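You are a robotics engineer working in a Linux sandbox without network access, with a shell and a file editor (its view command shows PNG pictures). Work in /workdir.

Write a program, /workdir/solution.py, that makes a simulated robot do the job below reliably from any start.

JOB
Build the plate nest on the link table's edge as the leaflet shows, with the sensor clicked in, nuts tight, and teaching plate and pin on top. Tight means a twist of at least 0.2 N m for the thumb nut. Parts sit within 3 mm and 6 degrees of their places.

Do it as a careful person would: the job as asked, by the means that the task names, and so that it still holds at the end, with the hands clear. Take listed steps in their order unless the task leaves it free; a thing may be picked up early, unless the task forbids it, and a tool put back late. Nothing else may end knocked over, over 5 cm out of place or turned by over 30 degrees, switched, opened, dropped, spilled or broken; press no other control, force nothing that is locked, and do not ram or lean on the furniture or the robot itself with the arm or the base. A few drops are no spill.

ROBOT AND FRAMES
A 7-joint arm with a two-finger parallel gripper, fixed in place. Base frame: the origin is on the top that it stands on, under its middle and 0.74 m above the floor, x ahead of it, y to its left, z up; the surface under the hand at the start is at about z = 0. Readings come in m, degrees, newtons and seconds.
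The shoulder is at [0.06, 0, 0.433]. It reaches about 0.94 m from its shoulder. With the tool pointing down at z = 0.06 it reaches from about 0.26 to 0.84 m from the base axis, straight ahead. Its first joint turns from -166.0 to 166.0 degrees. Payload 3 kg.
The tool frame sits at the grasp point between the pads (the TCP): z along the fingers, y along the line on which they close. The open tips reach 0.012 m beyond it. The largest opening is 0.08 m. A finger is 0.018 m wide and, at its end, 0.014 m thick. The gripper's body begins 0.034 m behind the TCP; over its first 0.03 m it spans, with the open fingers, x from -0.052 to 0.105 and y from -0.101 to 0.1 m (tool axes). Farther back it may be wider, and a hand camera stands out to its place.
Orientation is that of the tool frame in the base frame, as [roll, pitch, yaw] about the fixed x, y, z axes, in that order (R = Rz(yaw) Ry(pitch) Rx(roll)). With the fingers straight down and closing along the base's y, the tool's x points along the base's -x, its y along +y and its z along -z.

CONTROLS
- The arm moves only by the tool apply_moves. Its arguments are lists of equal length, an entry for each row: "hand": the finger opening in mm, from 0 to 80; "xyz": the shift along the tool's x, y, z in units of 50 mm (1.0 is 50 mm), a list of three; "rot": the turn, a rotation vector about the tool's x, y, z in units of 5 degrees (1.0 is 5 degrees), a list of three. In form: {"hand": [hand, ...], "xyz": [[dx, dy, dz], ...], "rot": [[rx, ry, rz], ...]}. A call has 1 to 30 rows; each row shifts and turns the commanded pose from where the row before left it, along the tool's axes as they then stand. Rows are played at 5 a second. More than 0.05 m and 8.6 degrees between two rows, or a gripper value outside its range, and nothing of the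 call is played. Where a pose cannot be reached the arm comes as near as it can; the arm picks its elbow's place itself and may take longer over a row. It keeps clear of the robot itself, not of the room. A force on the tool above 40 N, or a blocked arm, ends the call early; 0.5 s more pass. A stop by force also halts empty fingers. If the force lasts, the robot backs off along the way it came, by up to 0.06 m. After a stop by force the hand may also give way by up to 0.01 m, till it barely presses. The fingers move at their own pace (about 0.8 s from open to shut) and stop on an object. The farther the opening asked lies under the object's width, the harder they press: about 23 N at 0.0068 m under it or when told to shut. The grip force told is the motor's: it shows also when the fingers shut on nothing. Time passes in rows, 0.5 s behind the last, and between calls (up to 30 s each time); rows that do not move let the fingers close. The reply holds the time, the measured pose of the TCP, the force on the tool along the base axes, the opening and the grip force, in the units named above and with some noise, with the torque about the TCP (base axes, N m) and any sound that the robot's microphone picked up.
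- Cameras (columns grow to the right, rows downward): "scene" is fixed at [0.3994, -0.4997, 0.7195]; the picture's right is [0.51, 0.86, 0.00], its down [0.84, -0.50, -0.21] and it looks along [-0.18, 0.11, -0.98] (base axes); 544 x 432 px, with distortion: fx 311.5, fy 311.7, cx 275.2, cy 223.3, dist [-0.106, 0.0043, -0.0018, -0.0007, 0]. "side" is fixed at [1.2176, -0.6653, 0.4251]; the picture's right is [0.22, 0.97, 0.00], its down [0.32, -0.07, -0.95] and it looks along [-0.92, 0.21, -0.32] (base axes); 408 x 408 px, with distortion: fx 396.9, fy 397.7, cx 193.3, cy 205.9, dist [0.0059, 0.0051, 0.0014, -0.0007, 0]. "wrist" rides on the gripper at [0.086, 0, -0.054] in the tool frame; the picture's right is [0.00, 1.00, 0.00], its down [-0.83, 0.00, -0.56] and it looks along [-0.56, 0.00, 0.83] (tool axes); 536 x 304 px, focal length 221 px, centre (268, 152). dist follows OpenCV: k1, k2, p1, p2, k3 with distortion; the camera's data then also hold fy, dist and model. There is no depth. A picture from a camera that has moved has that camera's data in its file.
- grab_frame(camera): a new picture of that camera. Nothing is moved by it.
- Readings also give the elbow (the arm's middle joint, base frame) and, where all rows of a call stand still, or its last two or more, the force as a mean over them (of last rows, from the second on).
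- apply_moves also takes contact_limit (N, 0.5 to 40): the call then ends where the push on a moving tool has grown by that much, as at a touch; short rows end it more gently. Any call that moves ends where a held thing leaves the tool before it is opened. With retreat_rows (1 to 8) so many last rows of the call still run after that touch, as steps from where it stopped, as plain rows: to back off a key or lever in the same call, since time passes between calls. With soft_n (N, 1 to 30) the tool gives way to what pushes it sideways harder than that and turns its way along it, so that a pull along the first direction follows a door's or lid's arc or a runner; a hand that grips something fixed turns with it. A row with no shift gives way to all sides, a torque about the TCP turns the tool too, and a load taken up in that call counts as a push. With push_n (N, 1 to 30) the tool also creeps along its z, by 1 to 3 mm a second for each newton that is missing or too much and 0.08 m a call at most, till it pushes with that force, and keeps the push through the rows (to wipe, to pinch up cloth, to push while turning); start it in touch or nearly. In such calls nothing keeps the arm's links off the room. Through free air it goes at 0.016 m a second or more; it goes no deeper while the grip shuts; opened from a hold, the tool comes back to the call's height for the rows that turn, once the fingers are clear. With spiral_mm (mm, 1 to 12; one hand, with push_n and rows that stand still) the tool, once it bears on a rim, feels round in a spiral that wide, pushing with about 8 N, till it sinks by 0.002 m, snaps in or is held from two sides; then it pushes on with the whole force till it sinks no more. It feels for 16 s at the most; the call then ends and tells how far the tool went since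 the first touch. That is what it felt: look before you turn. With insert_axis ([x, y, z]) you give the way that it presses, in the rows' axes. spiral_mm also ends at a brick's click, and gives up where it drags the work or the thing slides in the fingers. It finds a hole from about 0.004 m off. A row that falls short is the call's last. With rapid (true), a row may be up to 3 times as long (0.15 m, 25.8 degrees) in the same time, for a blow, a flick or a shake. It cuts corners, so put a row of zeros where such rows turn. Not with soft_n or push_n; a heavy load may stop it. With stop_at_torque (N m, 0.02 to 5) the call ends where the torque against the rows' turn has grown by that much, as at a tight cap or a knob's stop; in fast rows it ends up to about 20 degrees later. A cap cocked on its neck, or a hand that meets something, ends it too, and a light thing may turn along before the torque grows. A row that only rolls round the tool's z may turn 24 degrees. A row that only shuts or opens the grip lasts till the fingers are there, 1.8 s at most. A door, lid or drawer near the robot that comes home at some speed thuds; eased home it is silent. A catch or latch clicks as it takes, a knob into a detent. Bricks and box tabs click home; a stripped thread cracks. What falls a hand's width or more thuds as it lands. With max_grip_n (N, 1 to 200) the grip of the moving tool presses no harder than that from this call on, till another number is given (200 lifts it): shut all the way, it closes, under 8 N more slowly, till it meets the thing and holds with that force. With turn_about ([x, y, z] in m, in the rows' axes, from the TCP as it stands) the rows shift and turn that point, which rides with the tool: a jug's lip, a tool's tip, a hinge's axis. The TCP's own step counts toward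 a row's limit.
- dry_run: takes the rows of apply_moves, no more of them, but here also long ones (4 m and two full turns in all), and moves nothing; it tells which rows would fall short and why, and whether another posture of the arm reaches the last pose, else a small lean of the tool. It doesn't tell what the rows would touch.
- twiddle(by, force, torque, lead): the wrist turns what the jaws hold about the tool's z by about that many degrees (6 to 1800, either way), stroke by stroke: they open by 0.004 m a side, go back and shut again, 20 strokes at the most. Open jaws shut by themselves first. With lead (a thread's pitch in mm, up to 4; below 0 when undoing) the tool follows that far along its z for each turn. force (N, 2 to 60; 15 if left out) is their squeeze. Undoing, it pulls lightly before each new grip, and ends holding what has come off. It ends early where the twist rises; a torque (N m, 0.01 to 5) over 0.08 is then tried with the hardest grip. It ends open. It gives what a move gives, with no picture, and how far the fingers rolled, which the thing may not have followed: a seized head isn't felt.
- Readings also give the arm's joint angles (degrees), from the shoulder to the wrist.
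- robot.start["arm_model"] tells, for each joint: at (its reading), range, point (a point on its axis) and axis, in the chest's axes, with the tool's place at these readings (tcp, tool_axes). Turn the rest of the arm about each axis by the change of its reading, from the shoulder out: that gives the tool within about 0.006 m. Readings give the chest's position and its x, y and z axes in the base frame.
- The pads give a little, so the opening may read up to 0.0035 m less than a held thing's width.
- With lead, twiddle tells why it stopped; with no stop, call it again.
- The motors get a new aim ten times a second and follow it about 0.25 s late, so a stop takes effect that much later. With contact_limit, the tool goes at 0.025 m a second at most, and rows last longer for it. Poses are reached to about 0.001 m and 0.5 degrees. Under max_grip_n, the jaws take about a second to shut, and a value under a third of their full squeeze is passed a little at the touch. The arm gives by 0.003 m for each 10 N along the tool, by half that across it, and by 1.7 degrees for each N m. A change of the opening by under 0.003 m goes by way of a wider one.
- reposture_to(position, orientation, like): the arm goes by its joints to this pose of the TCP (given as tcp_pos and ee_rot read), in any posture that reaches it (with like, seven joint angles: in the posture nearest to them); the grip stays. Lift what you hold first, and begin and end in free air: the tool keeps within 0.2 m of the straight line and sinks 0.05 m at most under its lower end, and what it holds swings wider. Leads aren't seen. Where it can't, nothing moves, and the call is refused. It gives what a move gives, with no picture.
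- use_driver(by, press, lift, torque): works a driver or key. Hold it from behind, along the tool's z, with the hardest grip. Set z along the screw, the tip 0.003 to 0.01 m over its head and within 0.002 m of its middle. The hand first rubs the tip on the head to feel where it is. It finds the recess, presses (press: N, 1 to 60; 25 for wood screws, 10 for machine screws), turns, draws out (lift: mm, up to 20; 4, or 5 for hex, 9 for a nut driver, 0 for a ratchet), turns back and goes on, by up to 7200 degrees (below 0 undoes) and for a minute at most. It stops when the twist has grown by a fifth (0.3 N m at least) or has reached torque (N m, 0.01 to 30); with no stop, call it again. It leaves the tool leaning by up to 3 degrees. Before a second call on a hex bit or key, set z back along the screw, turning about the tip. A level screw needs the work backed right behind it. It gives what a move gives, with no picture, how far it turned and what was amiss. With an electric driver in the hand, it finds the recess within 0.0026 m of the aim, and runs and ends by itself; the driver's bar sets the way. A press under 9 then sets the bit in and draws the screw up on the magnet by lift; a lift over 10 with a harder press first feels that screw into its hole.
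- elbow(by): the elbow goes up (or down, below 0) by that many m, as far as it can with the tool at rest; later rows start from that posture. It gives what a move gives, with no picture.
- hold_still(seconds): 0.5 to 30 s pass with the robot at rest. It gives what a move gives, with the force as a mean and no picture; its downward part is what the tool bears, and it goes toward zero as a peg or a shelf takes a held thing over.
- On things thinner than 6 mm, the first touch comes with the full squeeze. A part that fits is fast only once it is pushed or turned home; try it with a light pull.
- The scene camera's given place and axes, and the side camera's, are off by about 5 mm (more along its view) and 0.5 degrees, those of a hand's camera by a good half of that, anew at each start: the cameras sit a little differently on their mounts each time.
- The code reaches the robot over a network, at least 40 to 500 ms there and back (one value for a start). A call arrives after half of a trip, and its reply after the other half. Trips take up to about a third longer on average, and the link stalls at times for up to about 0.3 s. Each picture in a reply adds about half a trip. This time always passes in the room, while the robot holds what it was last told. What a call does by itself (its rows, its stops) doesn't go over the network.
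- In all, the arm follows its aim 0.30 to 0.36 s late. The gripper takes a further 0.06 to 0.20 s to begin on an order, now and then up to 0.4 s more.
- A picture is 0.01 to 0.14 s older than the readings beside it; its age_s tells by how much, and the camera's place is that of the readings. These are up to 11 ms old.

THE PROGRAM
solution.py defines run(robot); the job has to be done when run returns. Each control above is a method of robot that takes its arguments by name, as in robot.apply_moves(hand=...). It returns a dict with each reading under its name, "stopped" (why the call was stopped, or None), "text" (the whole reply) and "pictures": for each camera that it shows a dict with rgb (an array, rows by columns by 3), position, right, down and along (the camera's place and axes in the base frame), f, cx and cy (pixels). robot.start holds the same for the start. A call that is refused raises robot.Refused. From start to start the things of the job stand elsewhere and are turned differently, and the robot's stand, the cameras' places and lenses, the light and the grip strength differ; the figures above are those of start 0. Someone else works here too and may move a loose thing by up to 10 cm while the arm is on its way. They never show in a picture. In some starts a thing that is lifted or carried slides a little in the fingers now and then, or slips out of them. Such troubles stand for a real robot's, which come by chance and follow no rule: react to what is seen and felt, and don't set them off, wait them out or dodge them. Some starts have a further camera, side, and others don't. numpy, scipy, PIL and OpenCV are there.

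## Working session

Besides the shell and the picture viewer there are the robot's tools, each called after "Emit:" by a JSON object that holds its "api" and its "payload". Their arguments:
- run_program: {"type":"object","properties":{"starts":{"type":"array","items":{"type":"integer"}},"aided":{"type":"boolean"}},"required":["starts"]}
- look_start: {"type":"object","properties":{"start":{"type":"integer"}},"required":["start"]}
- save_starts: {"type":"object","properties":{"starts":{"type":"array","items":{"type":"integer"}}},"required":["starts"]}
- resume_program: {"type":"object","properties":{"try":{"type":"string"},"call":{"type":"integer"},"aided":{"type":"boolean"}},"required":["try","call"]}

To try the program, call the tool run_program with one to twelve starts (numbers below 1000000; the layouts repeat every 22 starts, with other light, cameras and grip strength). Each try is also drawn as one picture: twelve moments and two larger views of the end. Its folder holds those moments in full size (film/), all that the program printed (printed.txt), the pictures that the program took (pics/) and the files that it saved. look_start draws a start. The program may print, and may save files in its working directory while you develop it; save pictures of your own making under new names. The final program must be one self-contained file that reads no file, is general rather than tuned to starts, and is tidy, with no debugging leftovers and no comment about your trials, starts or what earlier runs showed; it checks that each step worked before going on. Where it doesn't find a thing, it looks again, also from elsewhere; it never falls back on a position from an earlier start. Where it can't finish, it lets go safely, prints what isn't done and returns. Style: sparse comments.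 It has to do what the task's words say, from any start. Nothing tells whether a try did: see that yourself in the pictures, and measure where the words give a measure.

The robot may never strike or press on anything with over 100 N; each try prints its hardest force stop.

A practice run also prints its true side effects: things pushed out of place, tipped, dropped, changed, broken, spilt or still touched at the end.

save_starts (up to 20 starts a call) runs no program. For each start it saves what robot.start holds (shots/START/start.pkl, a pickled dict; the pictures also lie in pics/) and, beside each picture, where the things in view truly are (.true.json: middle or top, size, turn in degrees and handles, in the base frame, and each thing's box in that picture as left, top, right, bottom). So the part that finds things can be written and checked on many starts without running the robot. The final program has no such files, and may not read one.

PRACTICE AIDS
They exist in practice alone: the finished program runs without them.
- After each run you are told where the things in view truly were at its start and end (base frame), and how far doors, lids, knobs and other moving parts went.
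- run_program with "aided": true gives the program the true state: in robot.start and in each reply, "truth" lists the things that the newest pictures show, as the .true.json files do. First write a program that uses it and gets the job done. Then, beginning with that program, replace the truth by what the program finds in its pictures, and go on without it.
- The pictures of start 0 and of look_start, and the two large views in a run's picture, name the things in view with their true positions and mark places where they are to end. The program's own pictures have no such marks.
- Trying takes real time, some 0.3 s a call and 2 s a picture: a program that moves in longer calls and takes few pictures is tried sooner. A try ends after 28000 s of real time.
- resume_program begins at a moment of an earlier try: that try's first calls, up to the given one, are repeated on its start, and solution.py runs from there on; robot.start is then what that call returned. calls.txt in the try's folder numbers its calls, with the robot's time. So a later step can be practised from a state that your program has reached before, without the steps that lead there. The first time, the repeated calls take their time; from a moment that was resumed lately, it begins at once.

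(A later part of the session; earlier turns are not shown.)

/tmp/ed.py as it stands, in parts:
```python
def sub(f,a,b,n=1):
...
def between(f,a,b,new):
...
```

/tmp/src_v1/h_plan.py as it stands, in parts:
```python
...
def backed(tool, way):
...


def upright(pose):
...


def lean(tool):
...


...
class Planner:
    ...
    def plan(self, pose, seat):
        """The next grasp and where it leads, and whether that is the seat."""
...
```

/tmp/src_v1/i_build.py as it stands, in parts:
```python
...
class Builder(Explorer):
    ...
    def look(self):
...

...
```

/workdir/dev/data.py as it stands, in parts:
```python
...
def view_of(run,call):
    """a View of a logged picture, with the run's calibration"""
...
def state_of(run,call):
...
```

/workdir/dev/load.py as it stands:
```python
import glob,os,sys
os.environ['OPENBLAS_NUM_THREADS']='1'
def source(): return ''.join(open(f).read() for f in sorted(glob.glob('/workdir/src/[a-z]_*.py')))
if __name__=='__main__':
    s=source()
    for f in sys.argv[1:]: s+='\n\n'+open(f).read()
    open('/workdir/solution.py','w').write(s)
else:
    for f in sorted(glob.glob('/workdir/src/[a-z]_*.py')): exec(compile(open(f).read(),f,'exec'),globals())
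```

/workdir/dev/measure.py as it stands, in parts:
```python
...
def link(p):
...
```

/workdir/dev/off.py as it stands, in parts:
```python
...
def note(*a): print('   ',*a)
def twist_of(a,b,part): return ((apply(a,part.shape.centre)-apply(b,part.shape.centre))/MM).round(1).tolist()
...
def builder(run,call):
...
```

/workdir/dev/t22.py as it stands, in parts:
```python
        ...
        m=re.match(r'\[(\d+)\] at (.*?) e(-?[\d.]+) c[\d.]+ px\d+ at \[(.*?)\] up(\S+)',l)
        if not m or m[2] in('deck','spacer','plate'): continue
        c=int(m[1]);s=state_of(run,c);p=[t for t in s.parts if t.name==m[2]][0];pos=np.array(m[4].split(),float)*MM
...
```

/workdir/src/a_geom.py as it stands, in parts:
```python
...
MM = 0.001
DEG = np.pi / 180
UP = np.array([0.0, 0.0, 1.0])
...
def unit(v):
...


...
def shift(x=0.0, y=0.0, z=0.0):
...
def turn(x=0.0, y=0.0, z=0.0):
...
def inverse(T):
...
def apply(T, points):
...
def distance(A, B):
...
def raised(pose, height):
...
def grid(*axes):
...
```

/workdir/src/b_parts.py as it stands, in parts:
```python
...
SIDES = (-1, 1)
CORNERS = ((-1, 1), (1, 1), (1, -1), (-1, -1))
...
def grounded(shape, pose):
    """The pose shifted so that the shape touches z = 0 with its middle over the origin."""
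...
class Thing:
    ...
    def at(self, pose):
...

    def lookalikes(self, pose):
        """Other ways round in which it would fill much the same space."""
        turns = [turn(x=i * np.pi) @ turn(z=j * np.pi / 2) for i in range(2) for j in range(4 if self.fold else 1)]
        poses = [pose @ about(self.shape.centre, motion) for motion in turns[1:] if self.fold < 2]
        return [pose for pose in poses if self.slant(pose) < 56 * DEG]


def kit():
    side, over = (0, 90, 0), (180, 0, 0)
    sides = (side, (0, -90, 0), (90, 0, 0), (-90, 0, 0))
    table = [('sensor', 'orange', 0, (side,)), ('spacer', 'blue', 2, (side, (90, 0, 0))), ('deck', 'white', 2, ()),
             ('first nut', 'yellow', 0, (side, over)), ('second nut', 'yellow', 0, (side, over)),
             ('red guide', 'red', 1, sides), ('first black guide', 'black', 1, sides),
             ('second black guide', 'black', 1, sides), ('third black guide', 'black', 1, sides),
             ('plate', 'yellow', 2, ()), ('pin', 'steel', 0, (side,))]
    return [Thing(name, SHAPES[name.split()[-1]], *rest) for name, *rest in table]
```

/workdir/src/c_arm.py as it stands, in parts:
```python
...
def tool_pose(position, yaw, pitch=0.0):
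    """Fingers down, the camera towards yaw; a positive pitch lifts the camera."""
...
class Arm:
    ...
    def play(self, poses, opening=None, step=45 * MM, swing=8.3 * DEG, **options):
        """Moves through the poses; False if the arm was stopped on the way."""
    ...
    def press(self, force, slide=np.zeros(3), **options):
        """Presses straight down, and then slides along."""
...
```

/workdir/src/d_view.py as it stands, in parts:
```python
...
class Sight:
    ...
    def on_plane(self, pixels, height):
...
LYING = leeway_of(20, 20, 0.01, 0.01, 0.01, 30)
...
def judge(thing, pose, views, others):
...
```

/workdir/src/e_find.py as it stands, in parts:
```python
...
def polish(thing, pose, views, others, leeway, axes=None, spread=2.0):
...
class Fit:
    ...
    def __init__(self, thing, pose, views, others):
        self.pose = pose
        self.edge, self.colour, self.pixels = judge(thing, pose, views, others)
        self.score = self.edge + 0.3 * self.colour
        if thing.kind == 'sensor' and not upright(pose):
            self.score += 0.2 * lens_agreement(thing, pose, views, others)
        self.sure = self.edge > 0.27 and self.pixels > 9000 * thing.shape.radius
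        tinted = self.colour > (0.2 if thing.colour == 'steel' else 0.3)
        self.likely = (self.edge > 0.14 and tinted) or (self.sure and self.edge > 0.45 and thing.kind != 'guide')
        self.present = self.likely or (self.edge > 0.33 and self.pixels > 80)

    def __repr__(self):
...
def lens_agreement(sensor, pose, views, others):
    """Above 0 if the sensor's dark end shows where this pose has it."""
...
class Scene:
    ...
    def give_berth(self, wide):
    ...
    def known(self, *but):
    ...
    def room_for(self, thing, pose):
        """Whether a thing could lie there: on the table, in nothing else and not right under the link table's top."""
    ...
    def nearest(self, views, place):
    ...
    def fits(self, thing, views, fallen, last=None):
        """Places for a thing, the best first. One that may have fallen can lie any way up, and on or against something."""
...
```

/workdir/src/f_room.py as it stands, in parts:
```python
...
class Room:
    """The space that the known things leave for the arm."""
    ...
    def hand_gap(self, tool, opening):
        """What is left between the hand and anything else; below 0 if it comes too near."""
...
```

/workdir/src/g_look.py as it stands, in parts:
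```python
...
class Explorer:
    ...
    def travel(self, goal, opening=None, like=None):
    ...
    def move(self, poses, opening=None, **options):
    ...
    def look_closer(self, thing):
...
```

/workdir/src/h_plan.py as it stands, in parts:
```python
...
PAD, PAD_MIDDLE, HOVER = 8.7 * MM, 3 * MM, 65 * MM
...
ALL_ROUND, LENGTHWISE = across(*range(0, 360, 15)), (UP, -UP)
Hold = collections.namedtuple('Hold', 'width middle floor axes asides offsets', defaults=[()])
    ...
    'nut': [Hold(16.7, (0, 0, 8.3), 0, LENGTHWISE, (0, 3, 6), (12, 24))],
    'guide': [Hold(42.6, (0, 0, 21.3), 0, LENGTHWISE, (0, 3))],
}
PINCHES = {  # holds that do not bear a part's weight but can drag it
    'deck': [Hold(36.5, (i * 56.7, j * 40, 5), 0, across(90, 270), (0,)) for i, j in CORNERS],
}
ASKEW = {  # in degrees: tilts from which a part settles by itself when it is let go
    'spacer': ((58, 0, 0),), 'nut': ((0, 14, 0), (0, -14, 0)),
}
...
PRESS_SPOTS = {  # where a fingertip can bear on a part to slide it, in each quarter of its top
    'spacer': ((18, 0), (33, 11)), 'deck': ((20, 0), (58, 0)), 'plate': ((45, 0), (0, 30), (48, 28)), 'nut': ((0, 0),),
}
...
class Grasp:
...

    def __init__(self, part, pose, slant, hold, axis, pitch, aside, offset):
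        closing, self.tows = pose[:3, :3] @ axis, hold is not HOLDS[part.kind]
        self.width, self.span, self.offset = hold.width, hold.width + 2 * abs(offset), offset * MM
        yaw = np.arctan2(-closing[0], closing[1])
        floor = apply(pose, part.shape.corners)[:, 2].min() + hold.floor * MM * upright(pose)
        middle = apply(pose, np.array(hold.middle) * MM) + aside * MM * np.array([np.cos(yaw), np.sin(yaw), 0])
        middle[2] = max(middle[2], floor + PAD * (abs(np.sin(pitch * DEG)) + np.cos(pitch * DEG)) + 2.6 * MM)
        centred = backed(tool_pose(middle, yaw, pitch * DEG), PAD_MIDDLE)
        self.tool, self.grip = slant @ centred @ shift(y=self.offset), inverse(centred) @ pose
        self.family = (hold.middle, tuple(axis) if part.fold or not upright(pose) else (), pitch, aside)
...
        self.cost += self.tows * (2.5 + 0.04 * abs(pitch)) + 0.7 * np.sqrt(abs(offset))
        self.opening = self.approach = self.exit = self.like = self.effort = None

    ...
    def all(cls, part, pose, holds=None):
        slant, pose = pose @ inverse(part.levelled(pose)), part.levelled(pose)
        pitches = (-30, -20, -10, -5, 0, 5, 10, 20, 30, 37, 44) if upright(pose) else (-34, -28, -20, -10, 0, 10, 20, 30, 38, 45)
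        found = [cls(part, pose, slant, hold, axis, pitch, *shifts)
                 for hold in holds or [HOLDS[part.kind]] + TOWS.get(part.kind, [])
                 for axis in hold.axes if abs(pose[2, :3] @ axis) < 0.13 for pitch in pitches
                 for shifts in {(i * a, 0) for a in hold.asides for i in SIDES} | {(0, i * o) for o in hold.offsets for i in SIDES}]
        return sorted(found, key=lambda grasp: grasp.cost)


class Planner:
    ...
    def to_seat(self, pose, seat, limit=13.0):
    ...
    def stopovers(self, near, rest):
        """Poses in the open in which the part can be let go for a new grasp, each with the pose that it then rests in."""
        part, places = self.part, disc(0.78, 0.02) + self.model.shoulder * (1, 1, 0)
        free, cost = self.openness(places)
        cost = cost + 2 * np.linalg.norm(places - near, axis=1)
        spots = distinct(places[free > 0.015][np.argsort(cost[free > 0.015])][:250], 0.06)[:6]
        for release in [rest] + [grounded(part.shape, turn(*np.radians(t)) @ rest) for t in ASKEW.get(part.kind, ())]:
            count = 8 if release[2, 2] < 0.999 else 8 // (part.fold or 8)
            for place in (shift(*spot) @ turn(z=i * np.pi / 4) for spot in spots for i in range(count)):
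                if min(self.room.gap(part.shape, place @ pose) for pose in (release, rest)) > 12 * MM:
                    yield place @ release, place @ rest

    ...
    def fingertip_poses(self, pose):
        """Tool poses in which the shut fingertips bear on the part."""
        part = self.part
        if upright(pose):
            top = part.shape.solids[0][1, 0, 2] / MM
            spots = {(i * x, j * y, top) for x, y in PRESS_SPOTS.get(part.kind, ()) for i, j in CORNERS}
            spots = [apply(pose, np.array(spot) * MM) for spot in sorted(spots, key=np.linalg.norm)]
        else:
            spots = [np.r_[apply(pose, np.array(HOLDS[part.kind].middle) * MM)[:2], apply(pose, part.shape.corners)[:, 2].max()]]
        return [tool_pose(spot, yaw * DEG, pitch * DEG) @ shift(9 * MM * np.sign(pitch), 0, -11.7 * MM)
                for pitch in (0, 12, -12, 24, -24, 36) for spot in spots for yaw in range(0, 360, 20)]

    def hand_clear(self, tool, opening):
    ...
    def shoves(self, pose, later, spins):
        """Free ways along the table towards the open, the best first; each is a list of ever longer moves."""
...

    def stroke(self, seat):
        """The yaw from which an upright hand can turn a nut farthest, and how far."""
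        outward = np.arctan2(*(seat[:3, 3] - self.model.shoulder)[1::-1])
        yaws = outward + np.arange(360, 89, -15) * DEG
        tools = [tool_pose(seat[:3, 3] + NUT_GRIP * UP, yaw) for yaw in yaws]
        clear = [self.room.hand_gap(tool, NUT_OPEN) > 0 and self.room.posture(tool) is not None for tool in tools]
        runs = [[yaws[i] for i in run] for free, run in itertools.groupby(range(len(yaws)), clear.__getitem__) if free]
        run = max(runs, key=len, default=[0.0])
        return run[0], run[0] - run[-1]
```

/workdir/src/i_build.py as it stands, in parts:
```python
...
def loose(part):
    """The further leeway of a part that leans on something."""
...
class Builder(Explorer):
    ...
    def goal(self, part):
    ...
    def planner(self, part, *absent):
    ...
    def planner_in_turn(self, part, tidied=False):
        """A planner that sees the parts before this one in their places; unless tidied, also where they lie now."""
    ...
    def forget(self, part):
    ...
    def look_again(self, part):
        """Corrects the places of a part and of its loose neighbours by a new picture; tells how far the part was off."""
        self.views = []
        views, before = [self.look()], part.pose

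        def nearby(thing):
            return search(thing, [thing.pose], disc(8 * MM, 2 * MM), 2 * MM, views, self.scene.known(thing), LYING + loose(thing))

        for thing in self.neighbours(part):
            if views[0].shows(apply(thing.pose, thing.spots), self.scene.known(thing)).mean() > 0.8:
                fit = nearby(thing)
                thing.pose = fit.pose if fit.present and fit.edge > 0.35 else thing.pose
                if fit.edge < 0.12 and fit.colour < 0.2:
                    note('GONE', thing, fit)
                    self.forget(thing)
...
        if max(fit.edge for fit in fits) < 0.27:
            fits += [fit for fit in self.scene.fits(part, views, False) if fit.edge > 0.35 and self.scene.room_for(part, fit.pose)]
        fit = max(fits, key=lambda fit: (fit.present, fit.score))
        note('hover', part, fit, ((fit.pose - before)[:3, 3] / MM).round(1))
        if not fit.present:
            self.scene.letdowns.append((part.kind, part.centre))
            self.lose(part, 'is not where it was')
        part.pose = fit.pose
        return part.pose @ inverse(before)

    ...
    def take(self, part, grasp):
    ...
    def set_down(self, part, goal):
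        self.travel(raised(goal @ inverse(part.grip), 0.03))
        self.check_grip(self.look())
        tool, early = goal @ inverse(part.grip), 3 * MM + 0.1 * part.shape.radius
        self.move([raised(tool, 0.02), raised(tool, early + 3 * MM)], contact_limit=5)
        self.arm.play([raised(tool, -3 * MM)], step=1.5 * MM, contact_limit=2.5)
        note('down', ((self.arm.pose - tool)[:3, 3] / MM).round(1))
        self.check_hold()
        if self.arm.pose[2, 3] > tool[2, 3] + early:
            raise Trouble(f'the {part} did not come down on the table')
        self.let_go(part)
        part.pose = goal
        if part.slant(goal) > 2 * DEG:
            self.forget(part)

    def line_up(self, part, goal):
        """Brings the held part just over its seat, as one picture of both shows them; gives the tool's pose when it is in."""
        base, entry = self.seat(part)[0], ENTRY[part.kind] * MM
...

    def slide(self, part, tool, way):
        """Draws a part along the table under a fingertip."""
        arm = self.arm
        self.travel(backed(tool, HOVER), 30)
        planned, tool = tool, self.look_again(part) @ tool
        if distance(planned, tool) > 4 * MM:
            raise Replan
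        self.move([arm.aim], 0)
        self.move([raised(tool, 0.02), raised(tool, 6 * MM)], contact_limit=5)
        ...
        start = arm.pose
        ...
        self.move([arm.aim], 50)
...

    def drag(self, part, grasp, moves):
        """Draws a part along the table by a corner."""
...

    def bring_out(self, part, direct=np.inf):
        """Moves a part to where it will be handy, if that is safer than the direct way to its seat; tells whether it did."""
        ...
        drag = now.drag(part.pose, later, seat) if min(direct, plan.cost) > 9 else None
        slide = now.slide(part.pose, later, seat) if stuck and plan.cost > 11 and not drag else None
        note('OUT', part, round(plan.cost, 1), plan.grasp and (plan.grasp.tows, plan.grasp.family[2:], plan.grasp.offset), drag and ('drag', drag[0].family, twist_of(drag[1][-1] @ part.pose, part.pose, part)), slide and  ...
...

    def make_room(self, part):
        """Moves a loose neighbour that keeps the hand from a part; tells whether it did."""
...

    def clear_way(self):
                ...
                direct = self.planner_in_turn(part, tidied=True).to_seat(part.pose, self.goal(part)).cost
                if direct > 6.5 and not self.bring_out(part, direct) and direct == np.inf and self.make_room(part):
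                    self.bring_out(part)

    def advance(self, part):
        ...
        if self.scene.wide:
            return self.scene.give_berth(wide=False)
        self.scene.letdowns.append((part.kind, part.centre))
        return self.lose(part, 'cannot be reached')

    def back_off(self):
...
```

```bash
cd /workdir; cat >> dev/off.py <<'E'
def stuck(run,call,name,calls):
    b=builder(run,call);p=b.named[name];f=f'/tmp/pose_{run}_{call}.npy'
    if not os.path.exists(f):
        p.pose=None;V=[view_of(run,c) for c in calls]
        np.save(f,next(x for x in b.scene.fits(p,V,True,V[-1].on_plane(V[-1].centre,0)[0]) if x.likely and b.scene.room_for(p,x.pose)).pose)
    p.pose=np.load(f);return b,p
CASES=[('021_start21',52,'sensor',(49,51)),('021_start8',753,'pin',(750,752)),('021_start19',99,'spacer',(96,98)),('021_start8',37,'sensor',(34,36))]
E
grep "^\[7[45][0-9]\]" runs/021_start8/notes.txt | cut -c1-120 | head -12; grep "^\[3[0-9]\]" runs/021_start8/notes.txt | cut -c1-120 | head
cat > dev/t24.py <<'E'
from off import *
import cProfile,pstats,sys
for case in CASES:
    b,p=stuck(*case)
    print(case,(inverse(b.scene.link.pose)@p.pose).round(3)[:3].tolist())
    t=time.time();pr=cProfile.Profile();pr.enable()
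    print(b.planner(p).to_seat(p.pose,b.goal(p)).cost,time.time()-t)
    print(b.bring_out(p),time.time()-t);print(b.make_room(p),time.time()-t)
    pr.disable()
    if 'p' in sys.argv: pstats.Stats(pr).sort_stats('cumtime').print_stats(12)
E
python3 dev/t24.py p 2>&1 | grep -v "^$\|Ordered\|List red\|ncalls" | cut -c1-170
```

```text
[741] TROUBLE let go on purpose
[745] pin e0.39 c0.88 px64 at [512.8  31.8   7.5] up0.67
[747] pin e0.32 c0.84 px49 at [ 592.8 -135.9   87.7] up-0.00
[750] pin e0.26 c0.89 px131 at [571.2 -18.6   7.9] up-0.00
[752] pin e0.35 c0.79 px268 at [600.9 -54.5   7.9] up0.00
[753] FOUND pin True (array([586., -35.,   8.]), array([-1., -0.,  0.])) truth [([0.587, -0.034, 0.008], [0.016, 0.016, 
[753] PLAN pin inf None
[753] OUT pin inf None None None
[753] PLAN pin inf None
[753] OUT pin inf None None None
[753] TROUBLE the pin cannot be reached
[753] pin e0.35 c0.79 px268 at [600.9 -54.5   7.9] up0.00
[31] TROUBLE let go on purpose
[34] seat sensor e0.07 c0.00 px131 at [565.6 -70.8  44.8] up1.00 [-0.   0.1 -0.1] 0.3 proud e0.03 [-0.   0.2  2.9]
[34] in seat? e0.07 c0.00 px131 at [565.6 -70.8  44.8] up1.00
[34] sensor e0.46 c0.95 px105 at [614.  -27.3   7.8] up-0.00
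[36] sensor e0.50 c0.98 px231 at [613.1 -27.4   7.8] up0.00
[37] FOUND sensor True (array([630., -32.,   8.]), array([-1., -0.,  0.])) truth [([0.63, -0.032, 0.008], [0.016, 0.016,
[37] PLAN sensor inf None
[37] OUT sensor inf None None [0.075 0.075 0.   ]
('021_start21', 52, 'sensor', (49, 51)) [[-0.0, 0.868, 0.496, 0.172], [-0.002, 0.496, -0.868, -0.046], [-1.0, -0.001, 0.002, 0.008]]
inf 0.13114190101623535
    OUT sensor inf None None None
False 38.92532801628113
False 39.437570095062256
         7892862 function calls (7878488 primitive calls) in 39.432 seconds
        1    0.000    0.000   38.790   38.790 /workdir/src/i_build.py:340(bring_out)
        1    0.000    0.000   38.394   38.394 /workdir/src/h_plan.py:268(slide)
        2    0.001    0.000   37.629   18.814 /workdir/src/h_plan.py:251(shove)
       16    0.003    0.000   36.502    2.281 /workdir/src/h_plan.py:212(to_stopover)
       14    0.000    0.000   36.114    2.580 /workdir/src/h_plan.py:220(handy)
      139    0.110    0.001   35.199    0.253 /workdir/src/h_plan.py:164(best)
     2980    0.029    0.000   28.863    0.010 /workdir/src/h_plan.py:106(taking)
     2980    0.033    0.000   20.547    0.007 /workdir/src/h_plan.py:91(reaching)
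    17227    0.280    0.000   14.561    0.001 /workdir/src/f_room.py:32(hand_gap)
    28962    5.662    0.000   14.541    0.001 /workdir/src/f_room.py:21(gap)
     2410    0.017    0.000   11.586    0.005 /workdir/src/f_room.py:46(posture)
7553/6687    0.058    0.000   11.573    0.002 {built-in method builtins.all}
('021_start8', 753, 'pin', (750, 752)) [[-0.0, 0.16, 0.987, -0.012], [-0.0, 0.987, -0.16, -0.036], [-1.0, -0.0, -0.0, 0.008]]
inf 0.13612079620361328
    OUT pin inf None None None
False 0.6542859077453613
False 0.654334306716919
         142883 function calls in 0.654 seconds
        1    0.000    0.000    0.518    0.518 /workdir/src/i_build.py:340(bring_out)
      415    0.005    0.000    0.345    0.001 /workdir/src/f_room.py:32(hand_gap)
      631    0.156    0.000    0.343    0.001 /workdir/src/f_room.py:21(gap)
        2    0.000    0.000    0.319    0.160 /workdir/src/h_plan.py:212(to_stopover)
       55    0.009    0.000    0.269    0.005 /workdir/src/h_plan.py:164(best)
        1    0.000    0.000    0.190    0.190 /workdir/src/h_plan.py:268(slide)
      200    0.001    0.000    0.182    0.001 /workdir/src/h_plan.py:106(taking)
      200    0.001    0.000    0.182    0.001 /workdir/src/h_plan.py:91(reaching)
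       56    0.001    0.000    0.181    0.003 /workdir/src/h_plan.py:200(stopovers)
       17    0.000    0.000    0.173    0.010 {built-in method builtins.sorted}
        1    0.002    0.002    0.173    0.173 /workdir/src/h_plan.py:271(<genexpr>)
      607    0.002    0.000    0.172    0.000 {built-in method builtins.all}
('021_start19', 99, 'spacer', (96, 98)) [[-0.0, 0.918, 0.396, -0.064], [-1.0, -0.002, 0.004, -0.155], [0.004, -0.396, 0.918, 0.008]]
inf 0.09944939613342285
    OUT spacer inf None None None
False 3.4902570247650146
False 3.6983182430267334
         1158392 function calls (1158324 primitive calls) in 3.691 seconds
        1    0.000    0.000    3.385    3.385 /workdir/src/i_build.py:340(bring_out)
        1    0.000    0.000    3.122    3.122 /workdir/src/h_plan.py:268(slide)
        2    0.001    0.000    2.550    1.275 /workdir/src/h_plan.py:251(shove)
       16    0.025    0.002    1.404    0.088 /workdir/src/h_plan.py:72(all)
       85    0.043    0.001    1.378    0.016 /workdir/src/h_plan.py:164(best)
     3168    0.350    0.000    1.357    0.000 /workdir/src/h_plan.py:58(__init__)
1186/1136    0.024    0.000    1.326    0.001 {built-in method builtins.all}
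       13    0.000    0.000    1.248    0.096 /workdir/src/h_plan.py:187(to_seat)
       12    0.000    0.000    1.154    0.096 /workdir/src/h_plan.py:220(handy)
       15    0.023    0.002    1.123    0.075 /workdir/src/h_plan.py:239(shoves)
        2    0.006    0.003    0.890    0.445 /workdir/src/e_find.py:87(distinct)
    73116    0.224    0.000    0.860    0.000 /workdir/src/e_find.py:90(<genexpr>)
('021_start8', 37, 'sensor', (34, 36)) [[-0.0, 0.489, -0.872, -0.003], [-0.0, -0.872, -0.489, -0.064], [-1.0, -0.0, 0.0, 0.008]]
inf 0.2803001403808594
    OUT sensor inf None None [0.075 0.075 0.   ]
    DO slide
True 10.954458236694336
    OUT second nut 1.1 (False, (5, 0), 0.0) None None
    DO take
    DO set_down
True 16.262616634368896
         3292257 function calls (3284618 primitive calls) in 16.258 seconds
        2    0.000    0.000   15.543    7.772 /workdir/src/i_build.py:340(bring_out)
        4    0.001    0.000   13.779    3.445 /workdir/src/h_plan.py:212(to_stopover)
       62    0.039    0.001   13.625    0.220 /workdir/src/h_plan.py:164(best)
        1    0.000    0.000   10.106   10.106 /workdir/src/h_plan.py:268(slide)
      3/2    0.000    0.000   10.065    5.033 /workdir/src/h_plan.py:220(handy)
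        2    0.000    0.000    9.285    4.642 /workdir/src/h_plan.py:251(shove)
      679    0.009    0.000    8.073    0.012 /workdir/src/h_plan.py:106(taking)
     6071    0.111    0.000    6.140    0.001 /workdir/src/f_room.py:32(hand_gap)
    11863    2.484    0.000    6.116    0.001 /workdir/src/f_room.py:21(gap)
      679    0.009    0.000    5.311    0.008 /workdir/src/h_plan.py:91(reaching)
        1    0.000    0.000    5.308    5.308 /workdir/src/i_build.py:359(make_room)
    17/13    0.000    0.000    5.308    0.408 {built-in method builtins.any}
```

```bash
cd /workdir; cat > /tmp/e2.py <<'E'
exec(open('/tmp/ed.py').read())
sub('b_parts.py','''    sides = (side, (0, -90, 0), (90, 0, 0), (-90, 0, 0))
''','''    sides = (side, (0, -90, 0), (90, 0, 0), (-90, 0, 0), over)
''')
sub('b_parts.py',"('sensor', 'orange', 0, (side,))","('sensor', 'orange', 0, (side, over))")
sub('b_parts.py','''    def lookalikes(self, pose):''','''    def standing(self, pose):
        return upright(pose) and self.slant(pose) < 0.5 * DEG

    def lookalikes(self, pose):''')
sub('e_find.py','''        if thing.kind == 'sensor' and not upright(pose):
            self.score += 0.2 * lens_agreement(thing, pose, views, others)
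        self.sure = self.edge > 0.27 and self.pixels > 9000 * thing.shape.radius
''','''        self.sure = self.edge > 0.27 and self.pixels > 9000 * thing.shape.radius
        if thing.kind == 'sensor':
            lens = lens_agreement(thing, pose, views, others)
            self.score, self.sure = self.score + 0.2 * lens, self.sure and (lens > 0.15 or upright(pose))
''')
sub('h_plan.py','''    'guide': [Hold(42.6, (0, 0, 21.3), 0, LENGTHWISE, (0, 3))],
''','''    'guide': [Hold(42.6, (0, 0, 21.3), 0, LENGTHWISE, (0, 3))],
    'pin': [Hold(49.0, (0, 0, 24.7), 0, LENGTHWISE, (0, 3))],
''')
sub('h_plan.py','''tilts from which a part settles by itself when it is let go''','''tilts from which a part comes upright by itself when it is let go''')
sub('h_plan.py','''hold, axis, pitch, aside, offset):''','''hold, axis, pitch, rise, aside, offset):''')
between('h_plan.py','''        middle[2] = max(middle[2], floor''','''        self.cost += self.tows''','''        tips = PAD * (abs(np.sin(pitch * DEG)) + np.cos(pitch * DEG))
        above = max(floor + tips + 2.6 * MM - middle[2], 0) + rise * MM
        centred = backed(tool_pose(middle + above * UP, yaw, pitch * DEG), PAD_MIDDLE)
        self.tool, self.grip = slant @ centred @ shift(y=self.offset), inverse(centred) @ pose
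        self.family = (hold.middle, tuple(axis) if part.fold or not upright(pose) else (), pitch, aside, rise)
        self.cost = 0.04 * lean(self.tool) + 0.003 * max(abs(pitch) - 20, 0) ** 2 + 1.5 * abs(aside) / max(*hold.asides, 1)
        self.cost += 0.3 * rise if above < tips or not rise else np.inf
''')
sub('h_plan.py','''        slant, pose = pose @ inverse''','''        rises = (0, 3.5, 7) if part.slant(pose) > 5 * DEG else (0,)
        slant, pose = pose @ inverse''')
sub('h_plan.py','''cls(part, pose, slant, hold, axis, pitch, *shifts)''','''cls(part, pose, slant, hold, axis, pitch, rise, *shifts)''')
sub('h_plan.py','''< 0.13 for pitch in pitches
''','''< 0.13 for pitch in pitches for rise in rises
''')
sub('h_plan.py','''        return sorted(found, key=lambda grasp: grasp.cost)''','''        return sorted((grasp for grasp in found if grasp.cost < np.inf), key=lambda grasp: grasp.cost)''')
sub('h_plan.py','''        for release in [rest] + [grounded(part.shape, turn(*np.radians(t)) @ rest) for t in ASKEW.get(part.kind, ())]:
''','''        tilts = ASKEW.get(part.kind, ()) if upright(rest) else [14 * i * np.cross(UP, rest[:3, 2]) for i in SIDES]
        for release in [rest] + [grounded(part.shape, turn(*np.radians(tilt)) @ rest) for tilt in tilts]:
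''')
between('h_plan.py','''        part = self.part
        if upright(pose):
            top =''','''        return [tool_pose(spot, yaw * DEG''','''        top = self.part.shape.solids[0][1, 0, 2] / MM
        spots = {(i * x, j * y, top) for x, y in PRESS_SPOTS.get(self.part.kind, ()) for i, j in CORNERS if self.part.standing(pose)}
        spots = [apply(pose, np.array(spot) * MM) for spot in sorted(spots, key=np.linalg.norm)]
''')
sub('h_plan.py','''    def stroke(self, seat):''','''    def behind(self, pose, way):
        """Tool poses in which the shut fingertips stand ready to push the part that way."""
        ahead, skin = unit(way), apply(pose, self.part.skin)
        aside, centre = np.cross(UP, ahead), apply(pose, self.part.shape.centre)
        for pitch, offset, quarter in itertools.product((0, 15, -15, 30, -30, 44), (0, 6, -6, 12, -12), range(4)):
            tool = tool_pose((0, 0, 0), np.arctan2(ahead[1], ahead[0]) + quarter * np.pi / 2, pitch * DEG)
            tips = apply(tool, grid((-9, 9), (-14, 14), [11.7]) * MM)
            low = tips[tips[:, 2] < tips[:, 2].min() + 1 * MM]
            across = (skin - centre) @ aside - offset * MM
            if np.abs(across).min() < 6 * MM:
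                back = (tips @ ahead).max() - ((skin[np.abs(across) < 16 * MM] - centre) @ ahead).min() + 3 * MM
                place = centre + (offset * MM - low.mean(0) @ aside) * aside - back * ahead
                yield shift(*place[:2], skin[:, 2].min() + 3.5 * MM - low[0, 2]) @ tool

    def push(self, pose, later):
        """Where to begin pushing the part with the fingertips, and the way."""
        itself = Room([self.part.at(pose)], self.model)
        for moves in itertools.islice(self.shoves(pose, later, [0]), 80):
            way = moves[:6][-1][:3, 3]
            for tool in self.behind(pose, way):
                path = (tool, shift(*way) @ tool, shift(*way / 2) @ tool, backed(tool, 0.03), backed(tool, HOVER))
                if all(self.hand_clear(place, 0) for place in path) and min(itself.hand_gap(path[i], 0) for i in (0, 3)) > 1 * MM:
                    return tool, way
        return None

    def stroke(self, seat):''')
between('i_build.py','''    def slide(self, part, tool, way):''','''    def drag(self, part''','''    def reach_for(self, part, tool):
        """Shuts the fingers short of a pose by the part, and corrects that pose by a close look."""
        self.travel(backed(tool, HOVER), 30)
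        corrected = self.look_again(part) @ tool
        if distance(corrected, tool) > 4 * MM:
            raise Replan
        self.move([self.arm.aim], 0)
        return corrected

    def leave(self, part, moved):
        """Takes the fingertips away from a part that they have moved."""
        part.pose, self.views = shift(*moved[:2, 3]) @ part.pose, []
        self.forget(part)
        clear = shift(*-2 * MM * unit(moved[:3, 3])) @ raised(self.arm.aim, 5 * MM)
        self.move([clear, backed(clear, HOVER)], step=0.02)

    def slide(self, part, tool, way):
        """Draws a part along the table under a fingertip."""
        arm, tool = self.arm, self.reach_for(part, tool)
        self.move([raised(tool, 0.02), raised(tool, 6 * MM)], contact_limit=5)
        arm.play([raised(tool, -4 * MM)], step=1.5 * MM, contact_limit=3)
        arm.press(8, way * min(1, 0.1 / np.linalg.norm(way)))
        note('slid', ((arm.pose - tool)[:3, 3] / MM).round(1), (way / MM).round())
        self.leave(part, arm.pose - tool)

    def push(self, part, tool, way):
        arm, tool = self.arm, self.reach_for(part, tool)
        if arm.play([backed(tool, 0.03), backed(tool, 0.01), tool], contact_limit=5):
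            arm.play([shift(*way) @ tool], step=5 * MM, contact_limit=8)
        note('pushed', ((arm.pose - tool)[:3, 3] / MM).round(1), (way / MM).round())
        self.leave(part, arm.pose - tool)

''')
between('i_build.py','''        slide = now.slide(part.pose, later, seat) if stuck''','''    def make_room''','''        note('OUT', part, round(plan.cost, 1), plan.grasp and (plan.grasp.tows, plan.grasp.family[2:], plan.grasp.offset), drag and ('drag', drag[0].family, twist_of(drag[1][-1] @ part.pose, part.pose, part)))
        if drag:
            self.drag(part, *drag)
        elif plan.grasp:
            self.take(part, plan.grasp)
            self.set_down(part, plan.goal)
        return bool(drag or plan.grasp)

    def nudge(self, part):
        """Moves a part that the fingers cannot get round with their tips; tells whether it did."""
        now, later = self.planner(part), self.planner_in_turn(part)
        slide = now.slide(part.pose, later, self.goal(part))
        push = None if slide else now.push(part.pose, later)
        note('NUDGE', part, slide and slide[1], push and (round(lean(push[0])), push[1]))
        if slide:
            self.slide(part, *slide)
        elif push:
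            self.push(part, *push)
        return bool(slide or push)

''')
sub('i_build.py','''                if direct > 6.5 and not self.bring_out(part, direct) and direct == np.inf and self.make_room(part):
                    self.bring_out(part)
''','''                if direct > 6.5 and not self.bring_out(part, direct) and direct == np.inf:
                    self.bring_out(part) if self.make_room(part) else self.nudge(part)
''')
sub('i_build.py','''            return self.scene.give_berth(wide=False)
''','''            return self.scene.give_berth(wide=False)
        if self.nudge(part):
            return None
''')
sub('i_build.py','''        if part.slant(goal) > 2 * DEG:
            self.forget(part)
''','''        if part.slant(goal) > 2 * DEG:
            self.forget(part)
        elif not upright(goal):
            self.look_closer(part)
''')
sub('i_build.py','''        self.views = []
        views, before = [self.look()], part.pose
''','''        earlier = [] if part.standing(part.pose) else self.scene.nearest(self.views, part.centre)[:2]
        self.views = []
        views, before = [self.look()], part.pose
''')
sub('i_build.py','''        fits = [nearby(part), polish(part, before, views, self.scene.known(part), LYING + loose(part))]
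''','''        others, leeway = self.scene.known(part), LYING + loose(part)
        fits = [nearby(part), polish(part, before, views, others, leeway)]
''')
sub('i_build.py','''        note('hover', part, fit,''','''        if earlier:
            joint = max((polish(part, pose, earlier + views, others, leeway, spread=3) for pose in (before, fit.pose)), key=lambda f: f.score)
            if judge(part, joint.pose, views, others)[0] > 0.7 * fit.edge:
                fit, self.views = joint, earlier + views
        note('hover', part, fit, len(self.views),''')
E
python3 /tmp/e2.py; cat > dev/t24.py <<'E'
from off import *
import sys
for case in CASES:
    b,p=stuck(*case);b.push=lambda *a:None
    print(case)
    t=time.time()
    print(b.planner(p).to_seat(p.pose,b.goal(p)).cost,time.time()-t)
    print(b.bring_out(p),time.time()-t);b.scene.give_berth(False);print(b.nudge(p),time.time()-t)
s=state_of('021_start3',87);p=s.parts[0]
for calls,pose in (((85,87),shift(.4255,.5165,0)),((130,132),shift(.439,.4804,0)),((77,80),shift(.4255,.5165,0)),((145,),s.link.pose@shift(z=.045))):
    V=[view_of('021_start3',c) for c in calls]
    f=polish(p,pose,V,[],LYING);r=polish(p,p.lookalikes(f.pose)[0],V,[],LYING);print(f,f.score,r,r.score)
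E
python3 dev/t24.py; sed -i "s/'019_\*\/notes.txt')+glob/&/; s/m\[2\] in('deck','spacer','plate')/m[2] not in sys.argv[1:]/" dev/t22.py; python3 dev/t22.py sensor "red guide"
```

```text
('021_start21', 52, 'sensor', (49, 51))
inf 0.10924029350280762
    OUT sensor inf None None
False 0.6100602149963379
    DO nudge
None 0.6100869178771973
('021_start8', 753, 'pin', (750, 752))
inf 0.15340876579284668
    OUT pin inf None None
False 0.6507785320281982
    DO nudge
None 0.6507987976074219
('021_start19', 99, 'spacer', (96, 98))
4.5907153687372615 2.0769362449645996
    OUT spacer 4.2 (False, (10, 0, 7), 0.0) None
    DO take
    DO set_down
True 3.5398967266082764
    DO nudge
None 3.5399200916290283
('021_start8', 37, 'sensor', (34, 36))
inf 0.2348337173461914
    OUT sensor inf None None
False 0.7412934303283691
    DO nudge
None 0.7413177490234375
e0.41 c0.99 px536 at [425.4 516.7   0. ] up1.00 0.5712511955671267 e0.50 c0.99 px430 at [425.4 516.6  34.7] up-1.00 0.9333997791421852
e0.44 c0.99 px530 at [439.1 480.3  -0. ] up1.00 0.606877602679678 e0.53 c0.99 px425 at [439.1 480.2  34.7] up-1.00 0.9638577963690034
e0.29 c0.97 px244 at [426.1 516.    0. ] up1.00 0.44559625998560676 e0.48 c0.96 px175 at [426.8 515.3  34.7] up-1.00 0.8944762489136392
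e0.35 c0.97 px217 at [299.7 450.8  45. ] up1.00 0.5382856605424089 e0.39 c0.94 px172 at [299.7 450.7  79.7] up-1.00 0.7745685980658435
018_start26 65 sensor e0.44 c0.93 px526 at [ 435.4 -169.7   -0. ] up1.00 e0.41 c0.93 px422 at [ 435.4 -169.6   34.7] up-1.00
018_start29 36 sensor e0.55 c0.94 px499 at [673.3  -6.4  -0.8] up1.00 e0.54 c0.95 px402 at [673.2  -6.3  33.9] up-1.00
019_start34 36 sensor e0.58 c0.93 px501 at [422.3  62.6   0.2] up1.00 e0.55 c0.92 px402 at [422.5  62.6  34.9] up-1.00
('sensor', np.True_) [np.float64(-0.24), np.float64(-0.22), np.float64(-0.15), np.float64(-0.07), np.float64(-0.06), np.float64(-0.03), np.float64(-0.03), np.float64(-0.01)] 23
('guide', np.True_) [-0.17, -0.17, -0.17, -0.17, -0.16, -0.16, -0.12, -0.11] 16
('guide', np.False_) [-0.07] 1
```

```bash
cd /workdir; ls; ls dev src bak; wc -l src/*; cat /tmp/ed.py; cat dev/off.py; cat dev/t24.py; cat dev/x_cfg.py; cat dev/x_drop.py
```

```text
bak
dev
pics
runs
shots
solution.py
src
start0
view
bak:
src_018
src_019
src_021

dev:
base.py
calls.py
cam0.npy
crop.py
data.py
draw.py
fake.py
l14.npy
load.py
measure.py
montage.py
off.py
ortho.py
rec.py
resume.py
scenes.py
survey.py
t1.py
t10.py
t11.py
t12.py
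t13.py
t14.py
t15.py
t16.py
t17.py
t18.py
t19.py
t2.py
t20.py
t21.py
t22.py
t23.py
t24.py
t3.py
t4.py
t5.py
t6.py
t7.py
t8.py
t9.py
topdown.py
truth.py
x_cfg.py
x_drop.py
x_nut.py
x_refuse.py
x_settle.py
x_survey.py

src:
a_geom.py
b_parts.py
c_arm.py
d_view.py
e_find.py
f_room.py
g_look.py
h_plan.py
i_build.py
   229 src/a_geom.py
   145 src/b_parts.py
   142 src/c_arm.py
   268 src/d_view.py
   267 src/e_find.py
    92 src/f_room.py
   198 src/g_look.py
   312 src/h_plan.py
   509 src/i_build.py
  2162 total
def sub(f,a,b,n=1):
    s=open('/workdir/src/'+f).read();assert s.count(a)>=1,(f,a);open('/workdir/src/'+f,'w').write(s.replace(a,b) if n==0 else s.replace(a,b,n))
def between(f,a,b,new):
    s=open('/workdir/src/'+f).read();i=s.index(a);j=s.index(b,i+1) if b else len(s);open('/workdir/src/'+f,'w').write(s[:i]+new+s[j:])
from data import *
import load,time
def note(*a): print('   ',*a)
def twist_of(a,b,part): return ((apply(a,part.shape.centre)-apply(b,part.shape.centre))/MM).round(1).tolist()
load.note=note;load.twist_of=twist_of
class Fake:
    Refused=Exception
    def __init__(s,start): s.start=start
def builder(run,call):
    L=pickle.load(open(f'/workdir/runs/{run}/log.pkl','rb'))
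    b=Builder(Fake(L['start']));b.scene=state_of(run,call);b.named={p.name:p for p in b.scene.parts}
    b.tight={p for p in b.scene.parts if p.kind=='nut' and p.seated}
    for n in('drag','slide','take','set_down','nudge'): setattr(b,n,lambda *a,n=n:print('    DO',n))
    return b
def stuck(run,call,name,calls):
    b=builder(run,call);p=b.named[name];f=f'/tmp/pose_{run}_{call}.npy'
    if not os.path.exists(f):
        p.pose=None;V=[view_of(run,c) for c in calls]
        np.save(f,next(x for x in b.scene.fits(p,V,True,V[-1].on_plane(V[-1].centre,0)[0]) if x.likely and b.scene.room_for(p,x.pose)).pose)
    p.pose=np.load(f);return b,p
CASES=[('021_start21',52,'sensor',(49,51)),('021_start8',753,'pin',(750,752)),('021_start19',99,'spacer',(96,98)),('021_start8',37,'sensor',(34,36))]
from off import *
import sys
for case in CASES:
    b,p=stuck(*case);b.push=lambda *a:None
    print(case)
    t=time.time()
    print(b.planner(p).to_seat(p.pose,b.goal(p)).cost,time.time()-t)
    print(b.bring_out(p),time.time()-t);b.scene.give_berth(False);print(b.nudge(p),time.time()-t)
s=state_of('021_start3',87);p=s.parts[0]
for calls,pose in (((85,87),shift(.4255,.5165,0)),((130,132),shift(.439,.4804,0)),((77,80),shift(.4255,.5165,0)),((145,),s.link.pose@shift(z=.045))):
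    V=[view_of('021_start3',c) for c in calls]
    f=polish(p,pose,V,[],LYING);r=polish(p,p.lookalikes(f.pose)[0],V,[],LYING);print(f,f.score,r,r.score)
SALT=1;CHANCE={}
_RNG=None
_DROPPED=set()
_line_up=Builder.line_up
def line_up(self,part,goal):
    global _RNG
    _RNG=_RNG or np.random.default_rng(SALT+int(1e4*np.abs(self.robot.start['tcp_pos']).sum()))
    if part.name not in _DROPPED and _RNG.random()<CHANCE.get(part.kind,1):
        _DROPPED.add(part.name);arm=self.arm
        end=raised(goal@inverse(part.grip),ENTRY[part.kind]*MM+0.02)
        u=_RNG.choice([_RNG.uniform(0.1,1),_RNG.uniform(0.65,1)])
        stop=frame((1-u)*arm.pose[:3,3]+u*end[:3,3],end[:3,:3]);stop[2,3]=max(0.12,end[2,3]) if u>0.4 else 0.12
        stop=stop@turn(y=_RNG.uniform(-8,8)*DEG)
        while self.room().margin(stop,80,part)<8*MM and stop[2,3]<0.25: stop=raised(stop,0.005)
        self.travel(stop)
        way=unit((end-stop)[:3,3]*(1,1,0))*0.012
        if self.room().margin(shift(*3*way)@stop,80,part)<5*MM: way*=0
        note('INJECT',part,round(u,2),(stop[:3,3]/MM).round(),'seat',(goal[:3,3]/MM).round())
        arm.play([shift(*way*i)@stop for i in (1,2,3)],min(part.width+14,80));arm.play([arm.aim]*3,80 if part.width>45 else None);arm.play([raised(arm.aim,0.02)]);arm.grip(0)
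        raise Trouble('let go on purpose')
    _DROPPED.add(part.name)
    return _line_up(self,part,goal)
Builder.line_up=line_up
_find=Builder.find
def find(self,part):
    r=_find(self,part)
    t=self.robot.grab_frame(camera='scene').get('truth') or []
    t=t['things'] if isinstance(t,dict) else t
    note('FOUND',part,r,part.pose is not None and ((part.centre/MM).round(),part.pose[2,:3].round(2)),'truth',[(x.get('centre') or x.get('middle'),x.get('size')) for x in t if part.kind in x['name']])
    return r
Builder.find=find
```

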